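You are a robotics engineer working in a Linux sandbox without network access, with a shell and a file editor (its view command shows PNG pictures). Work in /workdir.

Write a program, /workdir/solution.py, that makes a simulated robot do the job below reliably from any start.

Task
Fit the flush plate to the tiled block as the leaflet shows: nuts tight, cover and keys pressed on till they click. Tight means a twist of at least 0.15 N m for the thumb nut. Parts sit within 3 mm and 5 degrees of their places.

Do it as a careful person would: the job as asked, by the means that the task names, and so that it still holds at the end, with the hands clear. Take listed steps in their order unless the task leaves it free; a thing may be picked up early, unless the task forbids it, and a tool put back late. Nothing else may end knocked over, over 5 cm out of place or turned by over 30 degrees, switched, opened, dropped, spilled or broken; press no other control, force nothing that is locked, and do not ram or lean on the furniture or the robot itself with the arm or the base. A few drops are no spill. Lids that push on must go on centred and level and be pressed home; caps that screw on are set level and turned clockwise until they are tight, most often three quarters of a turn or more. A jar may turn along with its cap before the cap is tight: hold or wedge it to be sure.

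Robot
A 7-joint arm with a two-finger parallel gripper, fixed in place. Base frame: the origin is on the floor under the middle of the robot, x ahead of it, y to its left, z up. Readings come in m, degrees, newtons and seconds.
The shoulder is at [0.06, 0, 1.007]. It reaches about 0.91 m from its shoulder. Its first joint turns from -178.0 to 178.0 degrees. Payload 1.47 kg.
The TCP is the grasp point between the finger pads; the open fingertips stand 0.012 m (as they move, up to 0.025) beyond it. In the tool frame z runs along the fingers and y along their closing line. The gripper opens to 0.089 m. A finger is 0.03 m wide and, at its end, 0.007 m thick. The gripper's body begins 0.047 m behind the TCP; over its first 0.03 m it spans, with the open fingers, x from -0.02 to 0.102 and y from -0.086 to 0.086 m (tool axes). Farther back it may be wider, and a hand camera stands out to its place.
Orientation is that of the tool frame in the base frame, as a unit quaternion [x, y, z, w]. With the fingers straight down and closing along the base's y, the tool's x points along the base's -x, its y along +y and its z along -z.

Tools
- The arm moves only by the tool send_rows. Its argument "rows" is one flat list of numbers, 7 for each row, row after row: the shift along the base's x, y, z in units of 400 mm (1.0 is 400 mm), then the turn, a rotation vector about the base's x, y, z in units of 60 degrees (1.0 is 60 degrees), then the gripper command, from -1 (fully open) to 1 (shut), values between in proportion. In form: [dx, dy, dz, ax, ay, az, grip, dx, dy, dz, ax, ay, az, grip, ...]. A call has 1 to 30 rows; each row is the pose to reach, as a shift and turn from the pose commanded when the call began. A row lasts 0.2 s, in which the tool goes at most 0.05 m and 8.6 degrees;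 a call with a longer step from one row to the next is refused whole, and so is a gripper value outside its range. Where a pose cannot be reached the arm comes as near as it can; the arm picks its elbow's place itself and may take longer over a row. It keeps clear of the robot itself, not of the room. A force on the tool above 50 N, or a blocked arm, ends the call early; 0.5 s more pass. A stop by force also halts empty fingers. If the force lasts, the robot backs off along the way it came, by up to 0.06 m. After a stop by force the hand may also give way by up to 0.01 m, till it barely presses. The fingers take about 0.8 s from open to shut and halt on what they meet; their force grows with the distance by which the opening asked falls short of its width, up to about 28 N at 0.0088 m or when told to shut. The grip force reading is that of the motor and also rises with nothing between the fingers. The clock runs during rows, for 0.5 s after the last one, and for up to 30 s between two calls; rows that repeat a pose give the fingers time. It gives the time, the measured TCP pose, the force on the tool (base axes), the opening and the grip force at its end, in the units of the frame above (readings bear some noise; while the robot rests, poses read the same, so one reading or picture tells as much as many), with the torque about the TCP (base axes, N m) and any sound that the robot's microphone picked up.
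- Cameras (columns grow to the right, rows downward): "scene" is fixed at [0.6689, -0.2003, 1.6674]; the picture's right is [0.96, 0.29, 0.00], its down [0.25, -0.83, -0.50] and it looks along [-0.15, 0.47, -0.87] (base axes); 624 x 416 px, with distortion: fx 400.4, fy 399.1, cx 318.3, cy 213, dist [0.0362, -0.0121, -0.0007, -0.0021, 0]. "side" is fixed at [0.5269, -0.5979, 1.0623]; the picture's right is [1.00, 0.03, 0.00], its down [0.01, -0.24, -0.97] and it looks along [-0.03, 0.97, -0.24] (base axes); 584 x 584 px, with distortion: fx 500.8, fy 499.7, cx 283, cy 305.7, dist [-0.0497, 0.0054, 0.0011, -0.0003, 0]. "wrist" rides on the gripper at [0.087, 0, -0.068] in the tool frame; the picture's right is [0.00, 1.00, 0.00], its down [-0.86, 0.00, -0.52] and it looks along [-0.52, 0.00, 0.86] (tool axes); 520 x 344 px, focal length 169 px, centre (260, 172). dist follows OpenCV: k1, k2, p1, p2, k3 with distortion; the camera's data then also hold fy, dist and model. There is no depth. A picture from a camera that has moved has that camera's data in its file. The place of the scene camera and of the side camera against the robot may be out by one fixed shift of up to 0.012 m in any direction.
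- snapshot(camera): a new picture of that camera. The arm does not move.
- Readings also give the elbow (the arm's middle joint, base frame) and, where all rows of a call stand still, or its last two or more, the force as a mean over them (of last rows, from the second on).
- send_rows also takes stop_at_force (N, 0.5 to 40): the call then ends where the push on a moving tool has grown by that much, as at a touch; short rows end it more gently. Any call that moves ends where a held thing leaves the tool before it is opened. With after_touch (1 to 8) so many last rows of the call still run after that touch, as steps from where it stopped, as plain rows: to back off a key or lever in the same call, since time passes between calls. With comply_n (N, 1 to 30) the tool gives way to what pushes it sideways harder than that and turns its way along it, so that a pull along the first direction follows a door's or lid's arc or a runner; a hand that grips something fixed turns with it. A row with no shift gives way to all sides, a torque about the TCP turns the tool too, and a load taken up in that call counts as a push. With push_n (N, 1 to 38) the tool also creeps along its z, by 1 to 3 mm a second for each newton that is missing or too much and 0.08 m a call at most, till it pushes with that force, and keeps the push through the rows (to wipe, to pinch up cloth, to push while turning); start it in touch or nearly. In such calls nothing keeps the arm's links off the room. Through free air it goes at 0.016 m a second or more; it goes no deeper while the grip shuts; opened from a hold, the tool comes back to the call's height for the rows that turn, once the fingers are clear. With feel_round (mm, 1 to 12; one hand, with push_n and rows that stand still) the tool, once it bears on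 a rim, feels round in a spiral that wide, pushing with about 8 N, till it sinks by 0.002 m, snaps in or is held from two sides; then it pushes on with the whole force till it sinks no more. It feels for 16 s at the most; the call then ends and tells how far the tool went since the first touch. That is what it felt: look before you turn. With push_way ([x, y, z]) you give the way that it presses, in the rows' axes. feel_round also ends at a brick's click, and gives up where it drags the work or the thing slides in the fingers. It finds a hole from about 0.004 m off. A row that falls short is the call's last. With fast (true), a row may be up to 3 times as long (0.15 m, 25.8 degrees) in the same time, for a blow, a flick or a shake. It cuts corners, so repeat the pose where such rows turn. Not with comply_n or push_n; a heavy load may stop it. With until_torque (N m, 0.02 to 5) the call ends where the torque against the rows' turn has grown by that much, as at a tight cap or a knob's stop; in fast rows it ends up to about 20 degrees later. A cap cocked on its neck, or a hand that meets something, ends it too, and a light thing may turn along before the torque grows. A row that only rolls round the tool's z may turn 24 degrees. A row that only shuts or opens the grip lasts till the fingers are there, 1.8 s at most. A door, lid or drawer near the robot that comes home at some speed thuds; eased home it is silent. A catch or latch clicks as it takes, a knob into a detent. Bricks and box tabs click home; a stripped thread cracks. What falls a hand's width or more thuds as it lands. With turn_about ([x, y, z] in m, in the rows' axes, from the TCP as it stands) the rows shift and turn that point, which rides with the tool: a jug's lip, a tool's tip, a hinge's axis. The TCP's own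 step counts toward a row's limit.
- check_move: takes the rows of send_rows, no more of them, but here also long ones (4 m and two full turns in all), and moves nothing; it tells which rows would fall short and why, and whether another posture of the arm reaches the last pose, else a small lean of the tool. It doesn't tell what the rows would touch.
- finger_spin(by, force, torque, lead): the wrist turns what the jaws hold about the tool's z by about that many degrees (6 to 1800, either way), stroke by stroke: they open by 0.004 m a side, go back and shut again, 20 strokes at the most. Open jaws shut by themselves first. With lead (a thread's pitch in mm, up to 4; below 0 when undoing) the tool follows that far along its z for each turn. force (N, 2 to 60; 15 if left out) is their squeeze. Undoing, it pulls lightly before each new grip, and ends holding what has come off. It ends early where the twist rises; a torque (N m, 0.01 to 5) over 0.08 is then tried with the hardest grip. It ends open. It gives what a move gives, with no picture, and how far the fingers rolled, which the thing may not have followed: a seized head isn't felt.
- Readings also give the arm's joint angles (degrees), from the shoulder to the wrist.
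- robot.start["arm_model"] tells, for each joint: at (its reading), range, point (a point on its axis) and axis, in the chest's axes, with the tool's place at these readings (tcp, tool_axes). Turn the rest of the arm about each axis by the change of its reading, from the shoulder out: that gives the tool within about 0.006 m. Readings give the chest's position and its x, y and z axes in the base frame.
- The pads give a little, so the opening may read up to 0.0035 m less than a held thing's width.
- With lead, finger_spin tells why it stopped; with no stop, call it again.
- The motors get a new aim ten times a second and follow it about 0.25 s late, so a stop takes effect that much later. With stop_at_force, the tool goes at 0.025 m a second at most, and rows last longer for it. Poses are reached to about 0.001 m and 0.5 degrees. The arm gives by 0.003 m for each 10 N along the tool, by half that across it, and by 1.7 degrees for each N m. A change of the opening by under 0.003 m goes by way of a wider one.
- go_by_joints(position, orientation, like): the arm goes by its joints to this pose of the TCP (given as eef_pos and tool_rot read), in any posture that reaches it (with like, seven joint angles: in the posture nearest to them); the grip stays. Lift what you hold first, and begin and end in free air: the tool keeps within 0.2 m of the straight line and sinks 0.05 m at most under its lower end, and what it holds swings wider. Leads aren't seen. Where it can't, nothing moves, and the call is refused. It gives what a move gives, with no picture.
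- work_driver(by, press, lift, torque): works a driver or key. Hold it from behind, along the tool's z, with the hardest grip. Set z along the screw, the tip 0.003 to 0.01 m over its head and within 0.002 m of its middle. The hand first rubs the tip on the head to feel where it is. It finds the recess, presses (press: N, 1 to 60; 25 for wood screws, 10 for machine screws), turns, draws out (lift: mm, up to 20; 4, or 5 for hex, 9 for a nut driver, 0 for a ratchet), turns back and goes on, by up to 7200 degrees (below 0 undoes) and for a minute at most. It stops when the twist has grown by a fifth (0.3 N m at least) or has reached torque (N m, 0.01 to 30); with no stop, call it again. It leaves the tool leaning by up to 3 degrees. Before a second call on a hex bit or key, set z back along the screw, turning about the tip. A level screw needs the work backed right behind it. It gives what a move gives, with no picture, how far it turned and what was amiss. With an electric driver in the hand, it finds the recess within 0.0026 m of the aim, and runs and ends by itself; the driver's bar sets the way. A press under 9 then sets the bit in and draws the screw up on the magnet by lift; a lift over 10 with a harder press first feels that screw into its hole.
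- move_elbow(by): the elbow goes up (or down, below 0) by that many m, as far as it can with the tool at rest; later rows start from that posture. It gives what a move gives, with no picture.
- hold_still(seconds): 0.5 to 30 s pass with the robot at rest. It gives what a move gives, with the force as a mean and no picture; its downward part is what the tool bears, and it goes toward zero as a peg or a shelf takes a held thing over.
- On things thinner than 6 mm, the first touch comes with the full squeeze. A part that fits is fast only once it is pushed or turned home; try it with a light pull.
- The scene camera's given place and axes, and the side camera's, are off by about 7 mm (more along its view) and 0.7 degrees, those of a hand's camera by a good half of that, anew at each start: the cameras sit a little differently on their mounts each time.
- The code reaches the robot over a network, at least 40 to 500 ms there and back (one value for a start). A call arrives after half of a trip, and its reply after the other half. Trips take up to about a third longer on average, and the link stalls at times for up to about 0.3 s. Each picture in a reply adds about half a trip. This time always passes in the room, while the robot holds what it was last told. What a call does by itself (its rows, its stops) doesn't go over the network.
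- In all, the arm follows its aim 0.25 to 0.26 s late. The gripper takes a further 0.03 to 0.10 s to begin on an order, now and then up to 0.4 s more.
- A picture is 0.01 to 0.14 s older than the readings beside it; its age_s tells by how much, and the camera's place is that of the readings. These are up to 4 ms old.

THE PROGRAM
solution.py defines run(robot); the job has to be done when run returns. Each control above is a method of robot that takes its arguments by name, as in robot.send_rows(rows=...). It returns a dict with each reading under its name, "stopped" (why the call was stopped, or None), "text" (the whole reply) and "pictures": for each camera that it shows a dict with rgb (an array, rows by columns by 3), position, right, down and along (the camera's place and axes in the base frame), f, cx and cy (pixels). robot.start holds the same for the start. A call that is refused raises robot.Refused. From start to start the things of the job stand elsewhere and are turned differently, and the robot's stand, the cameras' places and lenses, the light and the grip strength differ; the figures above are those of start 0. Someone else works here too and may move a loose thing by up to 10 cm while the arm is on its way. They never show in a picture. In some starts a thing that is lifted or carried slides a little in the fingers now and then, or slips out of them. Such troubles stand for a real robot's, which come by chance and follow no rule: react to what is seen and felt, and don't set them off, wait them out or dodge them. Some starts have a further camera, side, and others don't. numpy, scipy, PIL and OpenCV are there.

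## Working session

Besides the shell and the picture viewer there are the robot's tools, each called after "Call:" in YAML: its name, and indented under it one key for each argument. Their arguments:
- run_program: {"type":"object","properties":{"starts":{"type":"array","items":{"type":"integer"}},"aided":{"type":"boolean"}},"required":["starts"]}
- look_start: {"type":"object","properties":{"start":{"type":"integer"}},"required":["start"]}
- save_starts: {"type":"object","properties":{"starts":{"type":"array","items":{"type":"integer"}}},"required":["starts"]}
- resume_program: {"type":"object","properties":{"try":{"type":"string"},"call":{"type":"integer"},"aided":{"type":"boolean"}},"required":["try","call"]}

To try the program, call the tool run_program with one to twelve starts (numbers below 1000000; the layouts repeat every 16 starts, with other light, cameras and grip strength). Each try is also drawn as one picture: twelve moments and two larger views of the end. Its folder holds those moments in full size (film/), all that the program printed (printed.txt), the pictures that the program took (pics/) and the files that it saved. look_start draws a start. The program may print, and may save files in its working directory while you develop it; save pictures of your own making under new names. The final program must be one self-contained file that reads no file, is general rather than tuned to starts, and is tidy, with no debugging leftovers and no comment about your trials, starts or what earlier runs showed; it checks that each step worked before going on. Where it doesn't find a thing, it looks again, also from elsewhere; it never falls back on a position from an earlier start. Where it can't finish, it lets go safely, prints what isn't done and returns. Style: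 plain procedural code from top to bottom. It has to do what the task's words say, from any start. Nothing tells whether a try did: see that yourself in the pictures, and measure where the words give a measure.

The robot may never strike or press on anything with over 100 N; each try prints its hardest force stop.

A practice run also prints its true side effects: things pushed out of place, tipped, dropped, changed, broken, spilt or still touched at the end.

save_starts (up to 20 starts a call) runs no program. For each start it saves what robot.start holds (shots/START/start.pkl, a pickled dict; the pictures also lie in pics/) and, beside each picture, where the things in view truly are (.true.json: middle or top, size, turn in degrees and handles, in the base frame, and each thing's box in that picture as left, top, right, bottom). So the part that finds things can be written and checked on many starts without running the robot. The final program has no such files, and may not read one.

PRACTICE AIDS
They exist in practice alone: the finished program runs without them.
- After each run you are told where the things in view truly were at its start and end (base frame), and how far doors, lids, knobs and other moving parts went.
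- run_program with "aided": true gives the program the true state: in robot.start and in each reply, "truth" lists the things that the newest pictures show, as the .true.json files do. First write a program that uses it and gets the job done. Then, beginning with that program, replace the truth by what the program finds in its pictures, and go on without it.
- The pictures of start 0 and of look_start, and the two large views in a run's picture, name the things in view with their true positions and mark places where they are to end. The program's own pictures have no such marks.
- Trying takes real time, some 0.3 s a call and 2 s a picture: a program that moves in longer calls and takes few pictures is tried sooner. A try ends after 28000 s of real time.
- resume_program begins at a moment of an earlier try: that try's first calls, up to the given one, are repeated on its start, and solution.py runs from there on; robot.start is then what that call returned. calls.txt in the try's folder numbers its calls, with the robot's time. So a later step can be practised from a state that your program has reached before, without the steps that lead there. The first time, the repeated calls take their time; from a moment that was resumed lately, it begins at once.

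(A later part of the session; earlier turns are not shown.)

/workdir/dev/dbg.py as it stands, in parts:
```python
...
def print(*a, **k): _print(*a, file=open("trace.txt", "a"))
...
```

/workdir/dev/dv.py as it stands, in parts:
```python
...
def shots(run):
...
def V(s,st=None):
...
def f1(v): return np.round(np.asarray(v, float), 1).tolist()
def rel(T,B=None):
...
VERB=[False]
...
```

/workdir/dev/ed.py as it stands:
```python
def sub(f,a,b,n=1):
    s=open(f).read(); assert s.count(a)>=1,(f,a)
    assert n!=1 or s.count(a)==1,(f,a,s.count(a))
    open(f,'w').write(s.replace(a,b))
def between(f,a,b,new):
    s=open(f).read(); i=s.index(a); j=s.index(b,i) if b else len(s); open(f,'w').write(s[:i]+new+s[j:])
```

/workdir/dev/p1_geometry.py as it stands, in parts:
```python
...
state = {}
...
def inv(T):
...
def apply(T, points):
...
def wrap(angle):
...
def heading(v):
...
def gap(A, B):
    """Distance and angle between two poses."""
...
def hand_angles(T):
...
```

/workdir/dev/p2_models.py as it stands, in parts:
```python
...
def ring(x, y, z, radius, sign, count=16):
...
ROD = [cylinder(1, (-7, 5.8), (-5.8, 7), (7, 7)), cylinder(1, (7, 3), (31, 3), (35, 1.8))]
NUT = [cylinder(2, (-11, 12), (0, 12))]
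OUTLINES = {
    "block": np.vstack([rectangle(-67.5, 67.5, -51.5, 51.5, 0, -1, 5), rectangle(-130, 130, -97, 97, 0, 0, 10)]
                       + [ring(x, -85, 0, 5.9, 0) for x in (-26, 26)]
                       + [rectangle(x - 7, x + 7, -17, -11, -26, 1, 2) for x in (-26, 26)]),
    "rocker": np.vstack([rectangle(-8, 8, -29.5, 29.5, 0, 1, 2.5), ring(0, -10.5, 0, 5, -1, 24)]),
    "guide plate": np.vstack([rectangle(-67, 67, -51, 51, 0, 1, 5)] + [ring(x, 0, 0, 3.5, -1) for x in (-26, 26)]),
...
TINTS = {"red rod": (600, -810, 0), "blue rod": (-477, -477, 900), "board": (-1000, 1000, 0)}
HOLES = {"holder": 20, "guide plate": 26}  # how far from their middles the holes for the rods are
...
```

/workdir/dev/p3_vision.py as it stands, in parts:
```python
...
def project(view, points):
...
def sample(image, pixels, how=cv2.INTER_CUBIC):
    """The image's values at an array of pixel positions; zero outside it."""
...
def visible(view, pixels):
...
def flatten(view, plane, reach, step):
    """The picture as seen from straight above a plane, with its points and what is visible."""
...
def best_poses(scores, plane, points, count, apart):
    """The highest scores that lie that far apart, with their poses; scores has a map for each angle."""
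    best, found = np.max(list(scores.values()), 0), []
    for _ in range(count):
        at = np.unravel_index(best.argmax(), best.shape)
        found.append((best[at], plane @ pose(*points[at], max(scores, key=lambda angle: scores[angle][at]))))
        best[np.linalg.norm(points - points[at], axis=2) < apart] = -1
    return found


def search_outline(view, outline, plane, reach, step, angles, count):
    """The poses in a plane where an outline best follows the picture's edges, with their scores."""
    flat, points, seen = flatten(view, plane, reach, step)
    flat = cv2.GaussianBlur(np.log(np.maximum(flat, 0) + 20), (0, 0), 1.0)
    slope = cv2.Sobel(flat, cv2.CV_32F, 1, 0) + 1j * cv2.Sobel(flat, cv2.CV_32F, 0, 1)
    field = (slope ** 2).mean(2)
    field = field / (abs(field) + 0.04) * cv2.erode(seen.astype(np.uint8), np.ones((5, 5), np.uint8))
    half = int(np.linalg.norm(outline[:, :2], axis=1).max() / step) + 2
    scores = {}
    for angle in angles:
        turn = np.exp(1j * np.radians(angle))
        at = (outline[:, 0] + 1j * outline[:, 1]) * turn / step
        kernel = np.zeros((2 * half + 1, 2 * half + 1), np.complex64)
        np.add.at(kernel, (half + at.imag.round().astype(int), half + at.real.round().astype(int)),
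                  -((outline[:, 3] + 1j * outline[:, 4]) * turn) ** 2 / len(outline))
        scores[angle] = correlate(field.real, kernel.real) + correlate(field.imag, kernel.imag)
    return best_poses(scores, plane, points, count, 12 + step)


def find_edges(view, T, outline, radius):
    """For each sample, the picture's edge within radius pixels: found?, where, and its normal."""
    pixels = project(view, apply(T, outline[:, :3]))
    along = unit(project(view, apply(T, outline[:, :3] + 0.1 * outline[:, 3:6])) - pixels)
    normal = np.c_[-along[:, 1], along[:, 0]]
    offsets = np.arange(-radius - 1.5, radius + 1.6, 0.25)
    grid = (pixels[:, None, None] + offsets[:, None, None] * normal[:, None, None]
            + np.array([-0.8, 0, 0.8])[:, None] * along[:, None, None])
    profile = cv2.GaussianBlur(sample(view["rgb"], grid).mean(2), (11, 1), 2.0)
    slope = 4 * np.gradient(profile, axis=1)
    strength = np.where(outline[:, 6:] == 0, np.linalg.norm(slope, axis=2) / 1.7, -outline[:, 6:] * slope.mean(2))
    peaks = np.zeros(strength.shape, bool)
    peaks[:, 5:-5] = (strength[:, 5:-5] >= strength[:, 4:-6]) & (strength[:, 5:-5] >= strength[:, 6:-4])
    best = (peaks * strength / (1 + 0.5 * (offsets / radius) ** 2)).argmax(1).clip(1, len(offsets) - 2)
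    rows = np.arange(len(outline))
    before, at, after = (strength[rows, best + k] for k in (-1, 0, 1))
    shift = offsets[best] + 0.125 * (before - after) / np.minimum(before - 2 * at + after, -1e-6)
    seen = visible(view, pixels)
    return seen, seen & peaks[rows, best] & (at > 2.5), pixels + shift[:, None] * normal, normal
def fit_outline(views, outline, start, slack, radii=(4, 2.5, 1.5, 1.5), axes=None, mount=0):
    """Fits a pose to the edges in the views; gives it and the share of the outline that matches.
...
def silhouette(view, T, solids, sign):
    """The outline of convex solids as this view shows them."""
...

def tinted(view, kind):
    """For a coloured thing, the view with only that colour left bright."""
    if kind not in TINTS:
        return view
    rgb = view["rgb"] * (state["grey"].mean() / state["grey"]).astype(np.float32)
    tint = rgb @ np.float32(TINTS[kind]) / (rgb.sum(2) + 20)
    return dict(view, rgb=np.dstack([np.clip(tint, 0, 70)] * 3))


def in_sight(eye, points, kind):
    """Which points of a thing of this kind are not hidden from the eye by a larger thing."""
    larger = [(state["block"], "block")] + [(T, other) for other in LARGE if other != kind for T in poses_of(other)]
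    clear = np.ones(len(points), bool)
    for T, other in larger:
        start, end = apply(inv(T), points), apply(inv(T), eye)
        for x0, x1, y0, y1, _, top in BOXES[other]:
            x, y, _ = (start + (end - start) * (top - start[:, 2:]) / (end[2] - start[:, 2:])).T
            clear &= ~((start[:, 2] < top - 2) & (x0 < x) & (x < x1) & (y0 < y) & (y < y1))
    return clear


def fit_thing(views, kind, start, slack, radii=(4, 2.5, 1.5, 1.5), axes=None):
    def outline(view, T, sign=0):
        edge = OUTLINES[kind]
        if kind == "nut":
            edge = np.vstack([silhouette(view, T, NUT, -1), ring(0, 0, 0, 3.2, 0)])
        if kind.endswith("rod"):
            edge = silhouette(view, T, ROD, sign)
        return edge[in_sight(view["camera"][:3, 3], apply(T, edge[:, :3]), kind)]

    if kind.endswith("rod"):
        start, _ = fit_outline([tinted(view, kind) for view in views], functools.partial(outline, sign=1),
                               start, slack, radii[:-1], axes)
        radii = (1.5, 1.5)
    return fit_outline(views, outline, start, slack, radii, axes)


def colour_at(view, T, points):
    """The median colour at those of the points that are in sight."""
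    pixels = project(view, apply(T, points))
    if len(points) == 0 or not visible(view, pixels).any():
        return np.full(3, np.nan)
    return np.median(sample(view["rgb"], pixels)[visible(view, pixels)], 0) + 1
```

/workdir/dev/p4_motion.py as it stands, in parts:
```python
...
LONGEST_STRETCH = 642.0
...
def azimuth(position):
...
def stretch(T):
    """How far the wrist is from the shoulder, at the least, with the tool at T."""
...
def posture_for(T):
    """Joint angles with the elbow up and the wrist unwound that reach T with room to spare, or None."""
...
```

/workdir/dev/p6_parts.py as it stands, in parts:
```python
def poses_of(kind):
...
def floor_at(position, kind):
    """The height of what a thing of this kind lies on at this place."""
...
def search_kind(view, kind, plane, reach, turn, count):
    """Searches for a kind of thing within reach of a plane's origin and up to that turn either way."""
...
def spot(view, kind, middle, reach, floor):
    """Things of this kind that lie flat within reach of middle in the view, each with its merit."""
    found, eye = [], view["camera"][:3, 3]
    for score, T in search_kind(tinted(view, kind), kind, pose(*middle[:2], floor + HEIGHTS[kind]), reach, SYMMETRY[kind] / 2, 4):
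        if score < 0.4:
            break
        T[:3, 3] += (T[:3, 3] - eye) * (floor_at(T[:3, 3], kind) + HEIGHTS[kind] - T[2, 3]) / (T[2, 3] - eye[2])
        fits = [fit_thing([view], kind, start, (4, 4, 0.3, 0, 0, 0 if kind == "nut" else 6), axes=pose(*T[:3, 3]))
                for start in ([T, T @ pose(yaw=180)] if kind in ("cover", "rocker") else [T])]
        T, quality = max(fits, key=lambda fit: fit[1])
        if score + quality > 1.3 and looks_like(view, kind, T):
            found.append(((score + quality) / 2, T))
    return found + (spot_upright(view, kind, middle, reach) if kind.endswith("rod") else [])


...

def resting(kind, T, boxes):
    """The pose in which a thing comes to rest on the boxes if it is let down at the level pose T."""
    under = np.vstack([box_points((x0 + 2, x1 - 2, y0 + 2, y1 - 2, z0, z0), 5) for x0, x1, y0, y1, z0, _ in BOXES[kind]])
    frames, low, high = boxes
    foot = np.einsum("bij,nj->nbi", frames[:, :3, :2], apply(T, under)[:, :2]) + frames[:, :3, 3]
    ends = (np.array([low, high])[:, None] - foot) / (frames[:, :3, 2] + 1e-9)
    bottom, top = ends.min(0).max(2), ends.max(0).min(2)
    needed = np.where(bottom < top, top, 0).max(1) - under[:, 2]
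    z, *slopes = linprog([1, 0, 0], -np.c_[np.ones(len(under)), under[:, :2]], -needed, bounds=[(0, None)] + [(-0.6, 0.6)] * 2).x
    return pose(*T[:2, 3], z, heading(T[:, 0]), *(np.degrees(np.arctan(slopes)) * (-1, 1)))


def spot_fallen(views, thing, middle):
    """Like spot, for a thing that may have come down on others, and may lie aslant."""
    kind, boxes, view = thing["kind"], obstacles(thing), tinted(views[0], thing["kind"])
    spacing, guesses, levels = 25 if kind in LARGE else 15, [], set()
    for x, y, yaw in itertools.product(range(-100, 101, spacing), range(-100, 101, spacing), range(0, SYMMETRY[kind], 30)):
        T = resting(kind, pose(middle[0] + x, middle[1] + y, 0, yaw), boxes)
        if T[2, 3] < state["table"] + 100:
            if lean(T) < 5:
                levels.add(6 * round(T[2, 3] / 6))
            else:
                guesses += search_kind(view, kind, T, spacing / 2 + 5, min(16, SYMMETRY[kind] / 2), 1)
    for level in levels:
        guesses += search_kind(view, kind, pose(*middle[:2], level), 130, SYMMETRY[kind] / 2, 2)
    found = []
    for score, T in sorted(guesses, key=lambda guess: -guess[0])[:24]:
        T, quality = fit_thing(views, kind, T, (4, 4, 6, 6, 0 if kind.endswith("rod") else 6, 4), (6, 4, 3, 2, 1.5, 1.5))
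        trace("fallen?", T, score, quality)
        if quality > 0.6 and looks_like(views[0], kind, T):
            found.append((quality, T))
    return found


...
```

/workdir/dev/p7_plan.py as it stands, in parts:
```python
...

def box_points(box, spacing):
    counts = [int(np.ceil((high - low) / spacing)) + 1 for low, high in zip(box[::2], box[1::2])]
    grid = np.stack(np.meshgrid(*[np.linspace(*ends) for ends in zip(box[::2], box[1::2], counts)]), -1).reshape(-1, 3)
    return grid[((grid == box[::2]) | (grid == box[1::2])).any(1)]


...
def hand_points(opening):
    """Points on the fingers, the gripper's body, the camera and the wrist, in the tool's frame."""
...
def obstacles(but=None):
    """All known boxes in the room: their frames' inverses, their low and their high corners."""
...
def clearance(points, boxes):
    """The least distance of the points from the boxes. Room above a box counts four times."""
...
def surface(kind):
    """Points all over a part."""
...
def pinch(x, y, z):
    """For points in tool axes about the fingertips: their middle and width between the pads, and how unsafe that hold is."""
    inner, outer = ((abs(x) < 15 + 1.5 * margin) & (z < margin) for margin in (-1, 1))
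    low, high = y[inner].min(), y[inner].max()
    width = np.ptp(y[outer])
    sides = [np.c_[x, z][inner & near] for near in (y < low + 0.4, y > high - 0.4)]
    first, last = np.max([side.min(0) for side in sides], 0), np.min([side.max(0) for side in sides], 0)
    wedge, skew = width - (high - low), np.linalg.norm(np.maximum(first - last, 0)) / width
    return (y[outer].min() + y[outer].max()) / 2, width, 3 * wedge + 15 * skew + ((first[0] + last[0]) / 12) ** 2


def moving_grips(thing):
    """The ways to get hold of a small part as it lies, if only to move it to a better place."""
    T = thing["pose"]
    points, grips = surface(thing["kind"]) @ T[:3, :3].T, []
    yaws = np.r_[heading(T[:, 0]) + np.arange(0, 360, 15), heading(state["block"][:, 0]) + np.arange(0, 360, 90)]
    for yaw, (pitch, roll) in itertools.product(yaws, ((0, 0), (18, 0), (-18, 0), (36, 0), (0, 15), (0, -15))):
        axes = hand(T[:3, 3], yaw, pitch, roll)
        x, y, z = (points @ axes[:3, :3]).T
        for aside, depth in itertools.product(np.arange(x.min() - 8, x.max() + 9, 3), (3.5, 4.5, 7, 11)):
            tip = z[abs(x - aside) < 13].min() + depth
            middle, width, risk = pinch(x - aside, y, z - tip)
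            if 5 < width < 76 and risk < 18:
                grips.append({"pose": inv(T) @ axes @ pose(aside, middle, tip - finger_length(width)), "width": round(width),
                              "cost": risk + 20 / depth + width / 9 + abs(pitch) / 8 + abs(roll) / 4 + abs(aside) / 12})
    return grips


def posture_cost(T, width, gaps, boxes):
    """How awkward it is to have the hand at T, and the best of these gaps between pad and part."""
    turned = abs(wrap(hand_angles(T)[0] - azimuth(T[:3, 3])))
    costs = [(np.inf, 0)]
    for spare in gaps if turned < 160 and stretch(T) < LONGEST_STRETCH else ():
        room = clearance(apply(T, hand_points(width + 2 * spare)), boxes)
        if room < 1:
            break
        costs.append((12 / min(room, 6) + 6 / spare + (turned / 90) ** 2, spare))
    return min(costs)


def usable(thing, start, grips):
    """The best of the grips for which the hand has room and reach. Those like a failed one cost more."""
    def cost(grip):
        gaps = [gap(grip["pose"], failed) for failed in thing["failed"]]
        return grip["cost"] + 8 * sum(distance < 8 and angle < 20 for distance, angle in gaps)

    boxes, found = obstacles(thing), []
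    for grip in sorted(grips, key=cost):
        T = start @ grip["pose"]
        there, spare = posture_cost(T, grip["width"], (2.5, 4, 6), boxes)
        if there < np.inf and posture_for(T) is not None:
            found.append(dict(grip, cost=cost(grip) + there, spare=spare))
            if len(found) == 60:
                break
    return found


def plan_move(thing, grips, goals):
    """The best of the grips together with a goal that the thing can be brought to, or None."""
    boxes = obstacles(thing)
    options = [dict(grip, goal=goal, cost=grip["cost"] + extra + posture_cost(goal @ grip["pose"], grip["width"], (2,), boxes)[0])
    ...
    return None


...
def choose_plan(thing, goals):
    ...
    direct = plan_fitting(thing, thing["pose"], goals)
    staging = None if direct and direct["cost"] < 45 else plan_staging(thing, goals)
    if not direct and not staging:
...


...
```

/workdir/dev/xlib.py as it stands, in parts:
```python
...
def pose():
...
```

View /tmp/a.png

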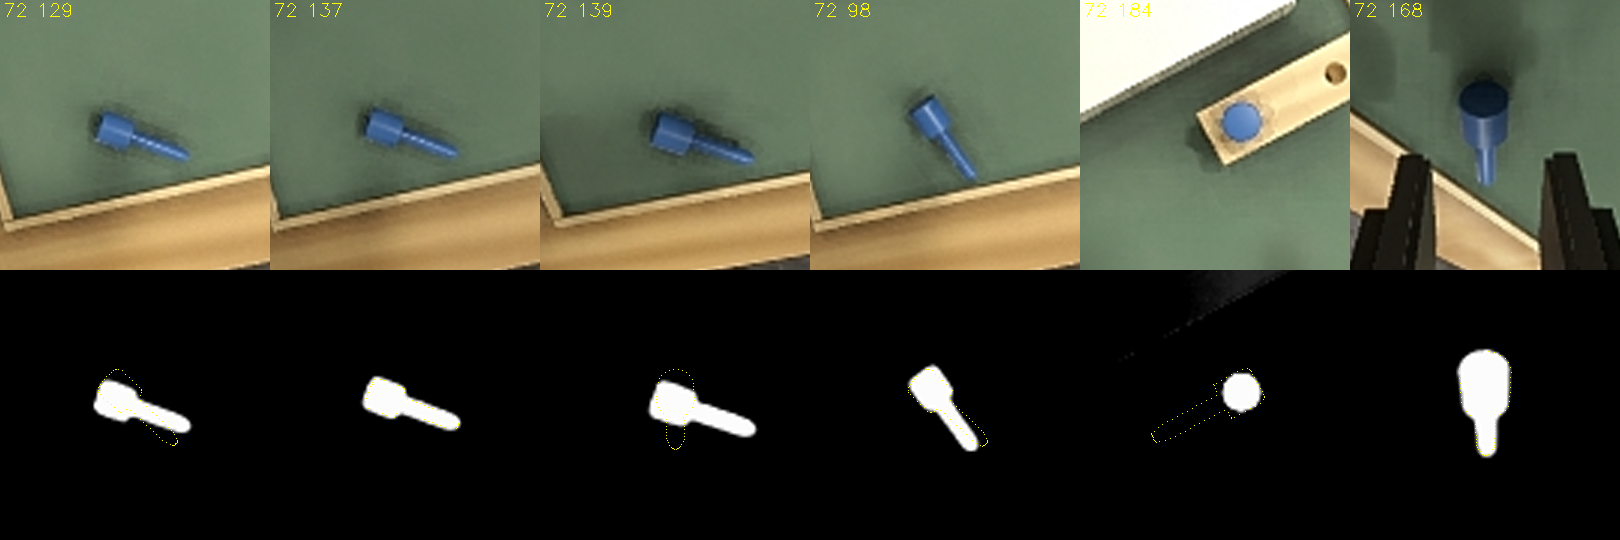

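```bash
cd /workdir/dev; python3 - <<'E'
from ed import *
between('p3_vision.py','def tinted','def in_sight','''def tinted(view, kind):
    """For a coloured thing, the view with only that colour left bright."""
    if kind not in TINTS:
        return view
    if kind not in view:
        rgb = view["rgb"] * (state["grey"].mean() / state["grey"]).astype(np.float32)
        view[kind] = np.dstack([np.clip(rgb @ np.float32(TINTS[kind]) / (rgb.sum(2) + 20), 0, 70)] * 3)
    return dict(view, rgb=view[kind])


''')
between('p3_vision.py','def fit_thing','def colour_at','''def overlap(view, kind, T):
    """How well a rod at T and the patch of its colour in the view cover each other."""
    colour = (tinted(view, kind)["rgb"][..., 0] > 35).astype(np.uint8) & view["free"]
    points = apply(T, surface(kind))
    pixels = project(view, points)
    seen = visible(view, pixels) & in_sight(view["camera"][:3, 3], points, kind)
    shape = np.zeros_like(colour)
    for solid in ROD:
        cv2.fillConvexPoly(shape, cv2.convexHull((16 * project(view, apply(T, solid))).astype(np.int32)), 1, shift=4)
    on, near = ((cv2.dilate(shape, np.ones((size, size), np.uint8)) & colour).sum() for size in (3, 25))
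    return sample(colour, pixels, cv2.INTER_NEAREST)[seen].sum() / max(seen.sum(), 0.2 * len(seen)) * on / max(near, 1)


def fit_thing(views, kind, start, slack, radii=(4, 2.5, 1.5, 1.5), axes=None):
    """Fits a thing's pose to the views; gives it and how well it matches, from 0 to 1."""
    def outline(view, T):
        edge = OUTLINES[kind]
        if kind == "nut":
            edge = np.vstack([silhouette(view, T, NUT, -1), ring(0, 0, 0, 3.2, 0)])
        if kind.endswith("rod"):
            edge = silhouette(view, T, ROD, 1)
        return edge[in_sight(view["camera"][:3, 3], apply(T, edge[:, :3]), kind)]

    if not kind.endswith("rod"):
        return fit_outline(views, outline, start, slack, radii, axes)
    T, _ = fit_outline([tinted(view, kind) for view in views], outline, start, slack, radii, axes)
    T = pose(*T[:3, 3], heading(T[:, 1]) - 90, 0, np.degrees(np.arcsin(np.clip(T[2, 1], -1, 1))))
    return T, min(overlap(view, kind, T) for view in views)


''')
between('p6_parts.py','''    if kind.endswith("rod"):
        inside''','''    if kind == "nut":
        top''','')
sub('p6_parts.py','''    found, eye = [], view["camera"][:3, 3]
    for score, T in search_kind(tinted(view, kind), kind,''','''    if kind.endswith("rod"):
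        return spot_rods([view], kind, middle, reach)
    found, eye = [], view["camera"][:3, 3]
    for score, T in search_kind(view, kind,''')
between('p6_parts.py','''    return found + (spot_upright''','def resting','''    return found


def rod_guesses(eye, point, kind):
    """The ways in which a rod that is seen toward a point may lie, lean, stand on its head or hang in a hole."""
    def on_ray(z):
        return eye + (point - eye) * (z - eye[2]) / (point[2] - eye[2])

    def beside_ray(place):
        return np.linalg.norm(on_ray(place[2]) - place)

    if min(beside_ray(apply(state["block"], (x, -85, 0))) for x in (-26, 26)) < 4:
        return []
    floors = {round(floor_at(on_ray(z + 7) + (x, y, 0), kind)) for z in state["table"] + np.arange(0, 80, 5)
              for x, y in ((0, 0), (12, 0), (-12, 0), (0, 12), (0, -12))}
    guesses = [pose(*on_ray(floor + 7 + 8 * np.sin(np.radians(slope))), yaw, 0, slope) @ pose(y=-8)
               for floor in floors for slope in (0, 20, 90) for yaw in range(0, 360, 360 if slope == 90 else 12)]
    holes = [P @ pose(side * x, 0, 7, roll=-90) for other, x in HOLES.items() for P in poses_of(other) for side in (-1, 1)]
    return ([T for T in guesses if abs(T[2, 3] - 7 - floor_at(T[:3, 3], kind)) < 7]
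            + [T for T in holes if beside_ray(T[:3, 3]) < 8])


def spot_rods(views, kind, middle, reach):
    """Like spot, for the rods: they are known by their colour, however they lie or stand."""
    plane = pose(*middle[:2], state["table"] + 15)
    flat, points, seen = flatten(tinted(views[0], kind), plane, (reach + 30,) * 2, 1.5)
    count, patches = cv2.connectedComponents(((flat[..., 0] > 35) & seen).astype(np.uint8))
    found = []
    for patch in (points[patches == number] for number in range(1, count)):
        place = apply(plane, patch.mean(0))
        if 40 < len(patch) < 900 and clearance(place[None], leaflet_room()) > 0:
            guesses = sorted(rod_guesses(views[0]["camera"][:3, 3], place, kind),
                             key=lambda T: -sum(overlap(view, kind, T) for view in views))
            slack = (4, 4, 0.3, 3, 1, 10) if len(views) == 1 else (4, 4, 4, 10, 4, 10)
            fits = [fit_thing(views, kind, T, slack, axes=pose(*T[:3, 3], heading(T[:, 0]))) for T in guesses[:4]]
            found += [(quality, T) for T, quality in fits if quality > 0.7]
    return found


''')
sub('p6_parts.py','''    kind, boxes, view = thing["kind"], obstacles(thing), tinted(views[0], thing["kind"])
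''','''    kind, boxes, view = thing["kind"], obstacles(thing), views[0]
    if kind.endswith("rod"):
        return spot_rods(views, kind, middle, 220)
''')
sub('p6_parts.py','(4, 4, 6, 6, 0 if kind.endswith("rod") else 6, 4)','(4, 4, 6, 6, 6, 4)')
sub('p6_parts.py','40 < len(patch) < 900 and clearance(place[None], leaflet_room()) > 0:','40 < len(patch) < 900 and (abs(x) > 250 or y < 165):')
sub('p6_parts.py','''        place = apply(plane, patch.mean(0))
''','''        place = apply(plane, patch.mean(0))
        x, y, _ = apply(inv(state["block"]), place)
''')
sub('p7_plan.py','''    inner, outer = ((abs(x) < 15 + 1.5 * margin) & (z < margin) for margin in (-1, 1))''','''    inner, outer = (abs(x) < 13.5) & (z < -1.2), (abs(x) < 16.5) & (z < 0.3)''')
sub('p7_plan.py','(3.5, 4.5, 7, 11)','(3.5, 4.5, 7, 11)')
sub('p7_plan.py','3 * wedge +','4 * wedge +')
between('p7_plan.py','def posture_cost','def plan_move','''def posture_cost(T, width, gaps, boxes):
    """How awkward it is to have the hand at T, and the best of these gaps between pad and part."""
    turned = abs(wrap(hand_angles(T)[0] - azimuth(T[:3, 3])))
    costs = [(np.inf, 0)]
    for spare in gaps if turned < 160 and stretch(T) < LONGEST_STRETCH else ():
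        room = clearance(apply(T, hand_points(width + 2 * spare)), boxes)
        if room < -1:
            break
        costs.append(((12 / min(room, 6) if room > 1 else TIGHT + 15 * (1 - room)) + 6 / spare + (turned / 90) ** 2, spare))
    return min(costs)


def usable(thing, start, grips):
    """The best of the grips for which the hand has room and reach. Those like a failed one cost more."""
    def cost(grip):
        gaps = [gap(grip["pose"], failed) for failed in thing["failed"]]
        return grip["cost"] + 8 * sum(distance < 8 and angle < 20 for distance, angle in gaps)

    boxes, found, roomy = obstacles(thing), [], 0
    for grip in sorted(grips, key=cost):
        T = start @ grip["pose"]
        there, spare = posture_cost(T, grip["width"], (2.5, 4, 6), boxes)
        if there < np.inf and posture_for(T) is not None:
            found.append(dict(grip, cost=cost(grip) + there, spare=spare))
            roomy += there < TIGHT
            if roomy == 60:
                break
    return sorted(found, key=lambda grip: grip["cost"])[:60]


''')
sub('p7_plan.py','direct["cost"] < 45','direct["cost"] < TIGHT + 8')
sub('p7_plan.py','def box_points','TIGHT = 25.0  # the cost of a grip at which the hand may brush what lies beside the part\n\n\ndef box_points')
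E
cat > t31.py <<'E'
# rod finder against the truth, on all pictures of rod steps
from dv import *
VERB[0]=False
def rodtruth(s,T=None):
    out=[]
    for t in s['truth'] or []:
        if t['name']=='push rod': out.append((1000*np.array(t['centre'])+np.mean(state['offsets'],0),t['tilt']))
    return out
def err(s,T):
    c=apply(T,(0,14,0)); tr=rodtruth(s)
    if not tr: return None
    p,tilt=min(tr,key=lambda a:np.linalg.norm(a[0]-c)); return c-p, np.degrees(np.arcsin(T[2,1]))+90-tilt
for run in sys.argv[1:]:
    S=shots(run); print(run)
    for i,s in enumerate(S):
        if not (s['tag'] or '').endswith('rod') or s['st']['held']: continue
        v=V(s); kind=s['tag']; cam=v['camera']; mid=cam[:3,3]+cam[:3,2]*(cam[2,3]-750)/-cam[2,2]
        t0=time.time(); f=spot_rods([v],kind,mid,130); dt=time.time()-t0
        if not f: print(' #%d none (%.1fs) h%.0f'%(s['n'],dt,cam[2,3]-740),[f1(apply(inv(state['block']),p)) for p,_ in rodtruth(s) if np.linalg.norm(p-mid)<130]); continue
        q,T=max(f,key=lambda a:a[0]); e=err(s,T)
        if q<0.88 or e is None or np.linalg.norm(e[0])>1.8 or abs(e[1])>5: print(' #%d q%.2f %s e%s t%.0f (%.1fs) h%.0f'%(s['n'],q,rel(T),f1(e[0]) if e else None,e[1] if e else 0,dt,cam[2,3]-740))
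        else: print('.',end='')
E
export OMP_NUM_THREADS=1 OPENBLAS_NUM_THREADS=1; (python3 t31.py 027_start72 024_start34 024_start36 > /tmp/o1 2>&1 & python3 t31.py 024_start37 024_start41 024_start42 024_start44 024_start45 > /tmp/o2 2>&1; wait); cat /tmp/o1 /tmp/o2 | sed 's/, /,/g'
```

```text
027_start72
 #22 q0.83 ([139.2,56.6,-39.1],[-27.7,-0.0,-0.7]) e[0.6,0.1,-1.2] t-2 (0.2s) h225
... #36 q0.84 ([138.1,56.4,-39.1],[-29.0,0.0,0.7]) e[0.2,0.8,-0.9] t-0 (0.1s) h225
.. #44 q0.98 ([378.0,-91.8,-39.1],[-119.2,0.0,0.0]) e[-1.7,2.8,-7.0] t-1 (0.2s) h170
 #47 q0.84 ([381.6,-90.6,-33.1],[-119.0,0.0,-0.4]) e[-0.4,-0.7,-1.1] t-1 (0.1s) h135
.. #65 q0.81 ([225.9,-126.4,-33.1],[-8.6,0.0,16.8]) e[23.2,-4.8,3.0] t16 (0.2s) h70
 #78 none (0.1s) h224 [[145.7,68.4,-38.1],[139.0,-72.6,-38.1]]
 #80 none (0.2s) h224 [[145.7,68.4,-38.1],[139.0,-72.6,-38.1]]
 #82 q0.84 ([137.8,-86.4,-39.2],[-2.0,0.0,-1.9]) e[0.2,0.7,-1.5] t-3 (0.2s) h166
 #98 q0.98 ([226.8,-123.2,-33.1],[-158.9,0.0,-2.6]) e[-0.9,-0.7,-1.6] t-4 (0.1s) h225
.. #112 q0.72 ([150.9,37.2,-39.1],[149.9,0.0,-2.0]) e[0.6,-0.1,-1.5] t-3 (0.2s) h225
 #114 q0.79 ([151.0,37.2,-39.1],[150.3,0.0,0.7]) e[0.6,-0.3,-0.8] t-0 (0.2s) h165
 #116 q0.72 ([150.1,36.1,-39.1],[158.2,0.0,18.5]) e[-0.7,-1.4,3.5] t17 (0.2s) h155
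.. #135 q0.97 ([224.0,-128.9,-33.1],[-124.8,0.0,-2.7]) e[-0.5,-1.3,-1.6] t-4 (0.1s) h247
....... #162 q0.98 ([224.1,-129.4,-33.1],[-124.3,0.0,-2.5]) e[-1.0,-1.4,-1.6] t-3 (0.1s) h247
.. #168 q0.98 ([228.3,-132.4,-39.1],[-123.6,0.0,3.8]) e[-3.8,-5.6,-6.0] t3 (0.2s) h101
 #184 q0.77 ([360.9,-68.4,-3.1],[-97.4,0.0,90.0]) e[0.6,0.2,27.1] t180 (0.1s) h225
 #186 none (0.2s) h211 [[361.1,-69.0,-16.2]]
 #188 q0.83 ([359.7,-68.0,-3.0],[176.8,0.0,-89.1]) e[0.8,1.4,-0.9] t1 (0.2s) h185
 #198 q0.77 ([360.9,-68.5,-3.1],[-90.1,-0.0,90.0]) e[0.6,0.1,27.1] t180 (0.1s) h224
 #200 none (0.2s) h212 [[361.1,-69.0,-16.2]]
 #204 q0.71 ([360.9,-67.6,-3.0],[165.7,0.0,-89.2]) e[1.2,0.2,-0.9] t1 (0.2s) h186
 #213 q0.81 ([361.2,-68.3,-3.1],[-90.0,0.0,90.0]) e[0.7,-0.2,27.1] t180 (0.1s) h225
 #215 none (0.2s) h210 [[361.1,-69.0,-16.2]]
 #219 none (0.3s) h184 [[361.1,-69.0,-16.2]]
024_start34
. #117 q0.87 ([321.4,-123.3,-33.1],[-146.2,0.0,0.6]) e[0.3,0.5,0.1] t-0 (0.1s) h170
 #119 none (0.1s) h107 [[329.4,-135.4,-33.1],[258.0,-204.1,-39.1]]
. #133 q0.98 ([-232.8,-123.1,-39.1],[-150.1,0.0,1.9]) e[-3.1,1.1,-5.5] t1 (0.2s) h169
 #135 none (0.1s) h101 [[-222.9,-133.8,-33.1]]
 #151 none (0.1s) h205 [[-25.0,0.7,-7.1]]
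 #154 q0.75 ([-24.4,-0.1,5.9],[40.7,0.0,87.0]) e[-0.1,-0.2,26.9] t177 (0.1s) h198
 #156 q0.80 ([263.1,-192.5,-39.1],[158.9,0.0,4.1]) e[-1.0,-1.1,1.0] t3 (0.1s) h223
 #158 q0.81 ([262.7,-192.3,-39.0],[160.9,0.0,2.5]) e[-1.0,-1.1,0.6] t2 (0.1s) h164
 #162 q0.83 ([262.9,-195.3,-39.1],[157.7,0.0,-1.3]) e[-3.3,-2.5,-0.4] t-2 (0.2s) h94
 #180 q0.77 ([26.8,0.3,5.6],[26.8,0.0,-89.0]) e[0.4,0.3,-1.3] t1 (0.1s) h201
 #183 none (0.1s) h199 [[-25.0,0.7,-7.1],[26.7,0.0,-7.1]]
024_start36
.... #130 q0.79 ([-226.9,-97.8,-33.2],[-164.1,-0.0,-2.7]) e[0.3,-0.5,-0.7] t-4 (0.1s) h172
 #134 none (0.1s) h103 [[-223.6,-111.1,-33.1]]
 #150 none (0.1s) h203 [[-26.9,0.4,-7.1]]
 #153 q0.86 ([-26.0,-0.3,5.9],[38.3,0.0,87.0]) e[0.2,-0.4,27.0] t177 (0.1s) h201
.. #159 q0.98 ([354.0,-107.7,-39.1],[82.4,0.0,2.7]) e[-3.4,4.4,-5.3] t2 (0.2s) h104
 #176 q0.75 ([25.5,0.1,5.9],[79.1,0.0,-89.8]) e[-0.1,0.8,-0.9] t0 (0.1s) h207
 #179 q0.85 ([26.3,-0.6,5.9],[36.3,0.0,87.4]) e[0.0,0.3,27.0] t177 (0.1s) h201
024_start37
 #129 q0.76 ([471.9,-42.3,-38.6],[-61.0,0.0,-2.6]) e[-1.1,0.6,-0.8] t-4 (0.1s) h227
 #131 none (0.1s) h166 [[485.3,-35.2,-38.5]]
 #133 q0.86 ([473.8,-41.1,-38.6],[-61.2,0.0,16.1]) e[0.6,0.2,3.8] t15 (0.1s) h120
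 #146 q0.90 ([-228.9,-68.9,-33.6],[115.8,0.0,23.2]) e[-0.2,0.2,4.5] t22 (0.1s) h226
 #148 q0.82 ([-227.8,-68.9,-33.6],[119.7,0.0,-4.0]) e[-0.7,-1.1,-2.0] t-5 (0.1s) h173
 #151 q0.83 ([-234.3,-71.9,-38.5],[116.5,0.0,0.0]) e[-7.2,2.1,-5.9] t-1 (0.2s) h100
 #167 none (0.1s) h207 [[-25.9,-0.4,-6.6]]
 #170 q0.72 ([-25.5,-0.4,5.4],[40.6,0.0,87.9]) e[0.4,0.2,26.0] t178 (0.1s) h201
 #172 q0.97 ([193.9,-134.9,-33.6],[48.2,0.0,23.3]) e[1.7,-0.7,4.6] t22 (0.1s) h228
 #174 q0.98 ([193.5,-135.3,-33.6],[42.5,0.0,19.0]) e[2.4,-0.3,3.6] t18 (0.1s) h169
 #179 q0.96 ([189.2,-131.7,-38.5],[56.3,0.0,0.1]) e[-1.4,5.7,-5.9] t-1 (0.2s) h100
 #194 q0.82 ([24.0,-0.1,5.6],[58.6,0.0,-89.4]) e[-1.5,1.0,-1.8] t1 (0.1s) h206
 #197 q0.77 ([25.6,-0.8,5.4],[38.7,0.0,86.9]) e[-0.7,-0.0,26.0] t177 (0.1s) h201
024_start41
 #123 q0.84 ([334.6,-100.7,-33.1],[-73.3,0.0,-0.8]) e[0.0,0.3,-0.3] t-2 (0.1s) h226
 #125 q0.79 ([335.0,-100.5,-33.1],[-74.5,0.0,-1.2]) e[0.3,-0.1,-0.4] t-2 (0.1s) h172
 #127 q0.73 ([335.2,-100.5,-33.1],[-73.9,0.0,-0.3]) e[0.6,-0.1,-0.1] t-1 (0.1s) h114
 #145 none (0.1s) h199 []
 #148 q0.80 ([-25.1,-0.1,6.0],[38.7,0.0,86.6]) e[0.3,0.7,26.9] t177 (0.1s) h201
 #150 q0.97 ([241.3,-161.9,-39.0],[32.2,0.0,2.1]) e[-0.3,2.6,-8.5] t1 (0.2s) h226
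 #152 q0.94 ([239.4,-168.3,-39.0],[29.9,0.0,0.8]) e[-5.6,-0.7,-8.8] t-0 (0.2s) h166
 #154 q0.98 ([237.4,-154.8,-39.0],[31.2,0.0,4.3]) e[2.2,10.2,-7.9] t3 (0.2s) h104
 #171 q0.78 ([25.3,-0.6,6.0],[52.4,0.0,-89.4]) e[-0.6,0.9,-1.0] t1 (0.1s) h203
 #174 q0.83 ([26.8,-1.5,6.0],[37.1,0.0,86.7]) e[-0.0,-0.1,27.0] t177 (0.1s) h201
024_start42
 #126 q0.80 ([476.2,-130.4,-38.9],[168.7,0.0,-2.2]) e[0.2,0.2,-0.6] t-3 (0.1s) h231
. #132 q0.84 ([476.0,-130.0,-38.8],[169.2,0.0,0.6]) e[0.4,0.4,0.1] t-0 (0.1s) h98
 #149 none (0.1s) h206 [[-25.3,1.1,-6.8]]
 #152 q0.90 ([-24.7,0.3,6.2],[38.0,0.0,85.0]) e[-0.0,0.2,26.9] t175 (0.1s) h204
 #154 q0.92 ([299.4,-145.2,-38.8],[165.1,0.0,0.5]) e[0.5,0.7,-5.9] t-1 (0.2s) h228
 #156 q0.93 ([295.9,-145.5,-38.8],[164.2,0.0,-1.2]) e[-2.4,3.2,-6.3] t-2 (0.2s) h174
 #158 q0.82 ([297.6,-151.9,-38.8],[166.2,0.0,2.4]) e[-5.4,-3.0,-5.4] t1 (0.2s) h104
 #174 q0.77 ([26.2,0.2,6.3],[20.4,0.0,-88.7]) e[-0.1,1.2,-1.0] t1 (0.1s) h209
 #179 q0.84 ([27.1,-0.7,6.2],[37.2,-0.0,87.6]) e[-0.2,0.1,26.9] t178 (0.1s) h203
024_start44
... #137 q0.87 ([-231.4,-101.9,-33.1],[115.3,0.0,22.9]) e[1.3,-0.6,5.3] t22 (0.1s) h223
 #139 q0.81 ([-232.1,-102.0,-33.2],[118.7,0.0,-3.9]) e[-0.6,-0.7,-1.1] t-5 (0.1s) h172
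 #141 q0.75 ([-230.7,-102.1,-33.1],[115.5,0.0,-0.5]) e[0.5,-1.0,-0.2] t-1 (0.1s) h101
 #158 none (0.1s) h201 [[-26.0,0.4,-7.1]]
 #161 q0.87 ([-25.6,-0.3,5.9],[41.0,0.0,85.8]) e[-0.1,0.2,26.9] t176 (0.1s) h200
 #163 q0.71 ([448.7,-54.1,-39.1],[-45.7,0.0,-1.0]) e[-2.0,-0.5,-0.3] t2 (0.3s) h225
 #165 q0.71 ([449.1,-52.9,-39.1],[-33.5,0.0,16.5]) e[-1.7,2.9,4.0] t20 (0.3s) h166
 #169 q0.84 ([448.1,-55.3,-39.1],[-44.2,0.0,-3.3]) e[-3.3,-0.6,-0.8] t-0 (0.3s) h124
 #182 q1.00 ([-232.0,-102.5,-33.1],[-63.0,0.0,21.6]) e[-1.0,-0.1,5.1] t21 (0.1s) h225
. #186 q0.98 ([-226.2,-100.3,-39.1],[-63.7,0.0,2.7]) e[5.4,-3.1,-5.3] t2 (0.2s) h103
 #203 q0.80 ([24.9,1.2,5.9],[160.8,0.0,-89.4]) e[-0.5,0.5,-1.1] t1 (0.1s) h202
 #206 q0.84 ([26.1,0.7,5.9],[43.9,0.0,87.0]) e[0.1,0.1,27.0] t177 (0.1s) h201
024_start45
```

```bash
cd /workdir/dev; rm /tmp/a.png; python3 crop.py 024_start34:119 024_start36:134 024_start37:131 024_start44:163 027_start72:80 027_start72:186 024_start41:125 024_start34:151 024_start34:183 024_start42:126 027_start72:114 024_start34:158
```

```text
(no output)
```

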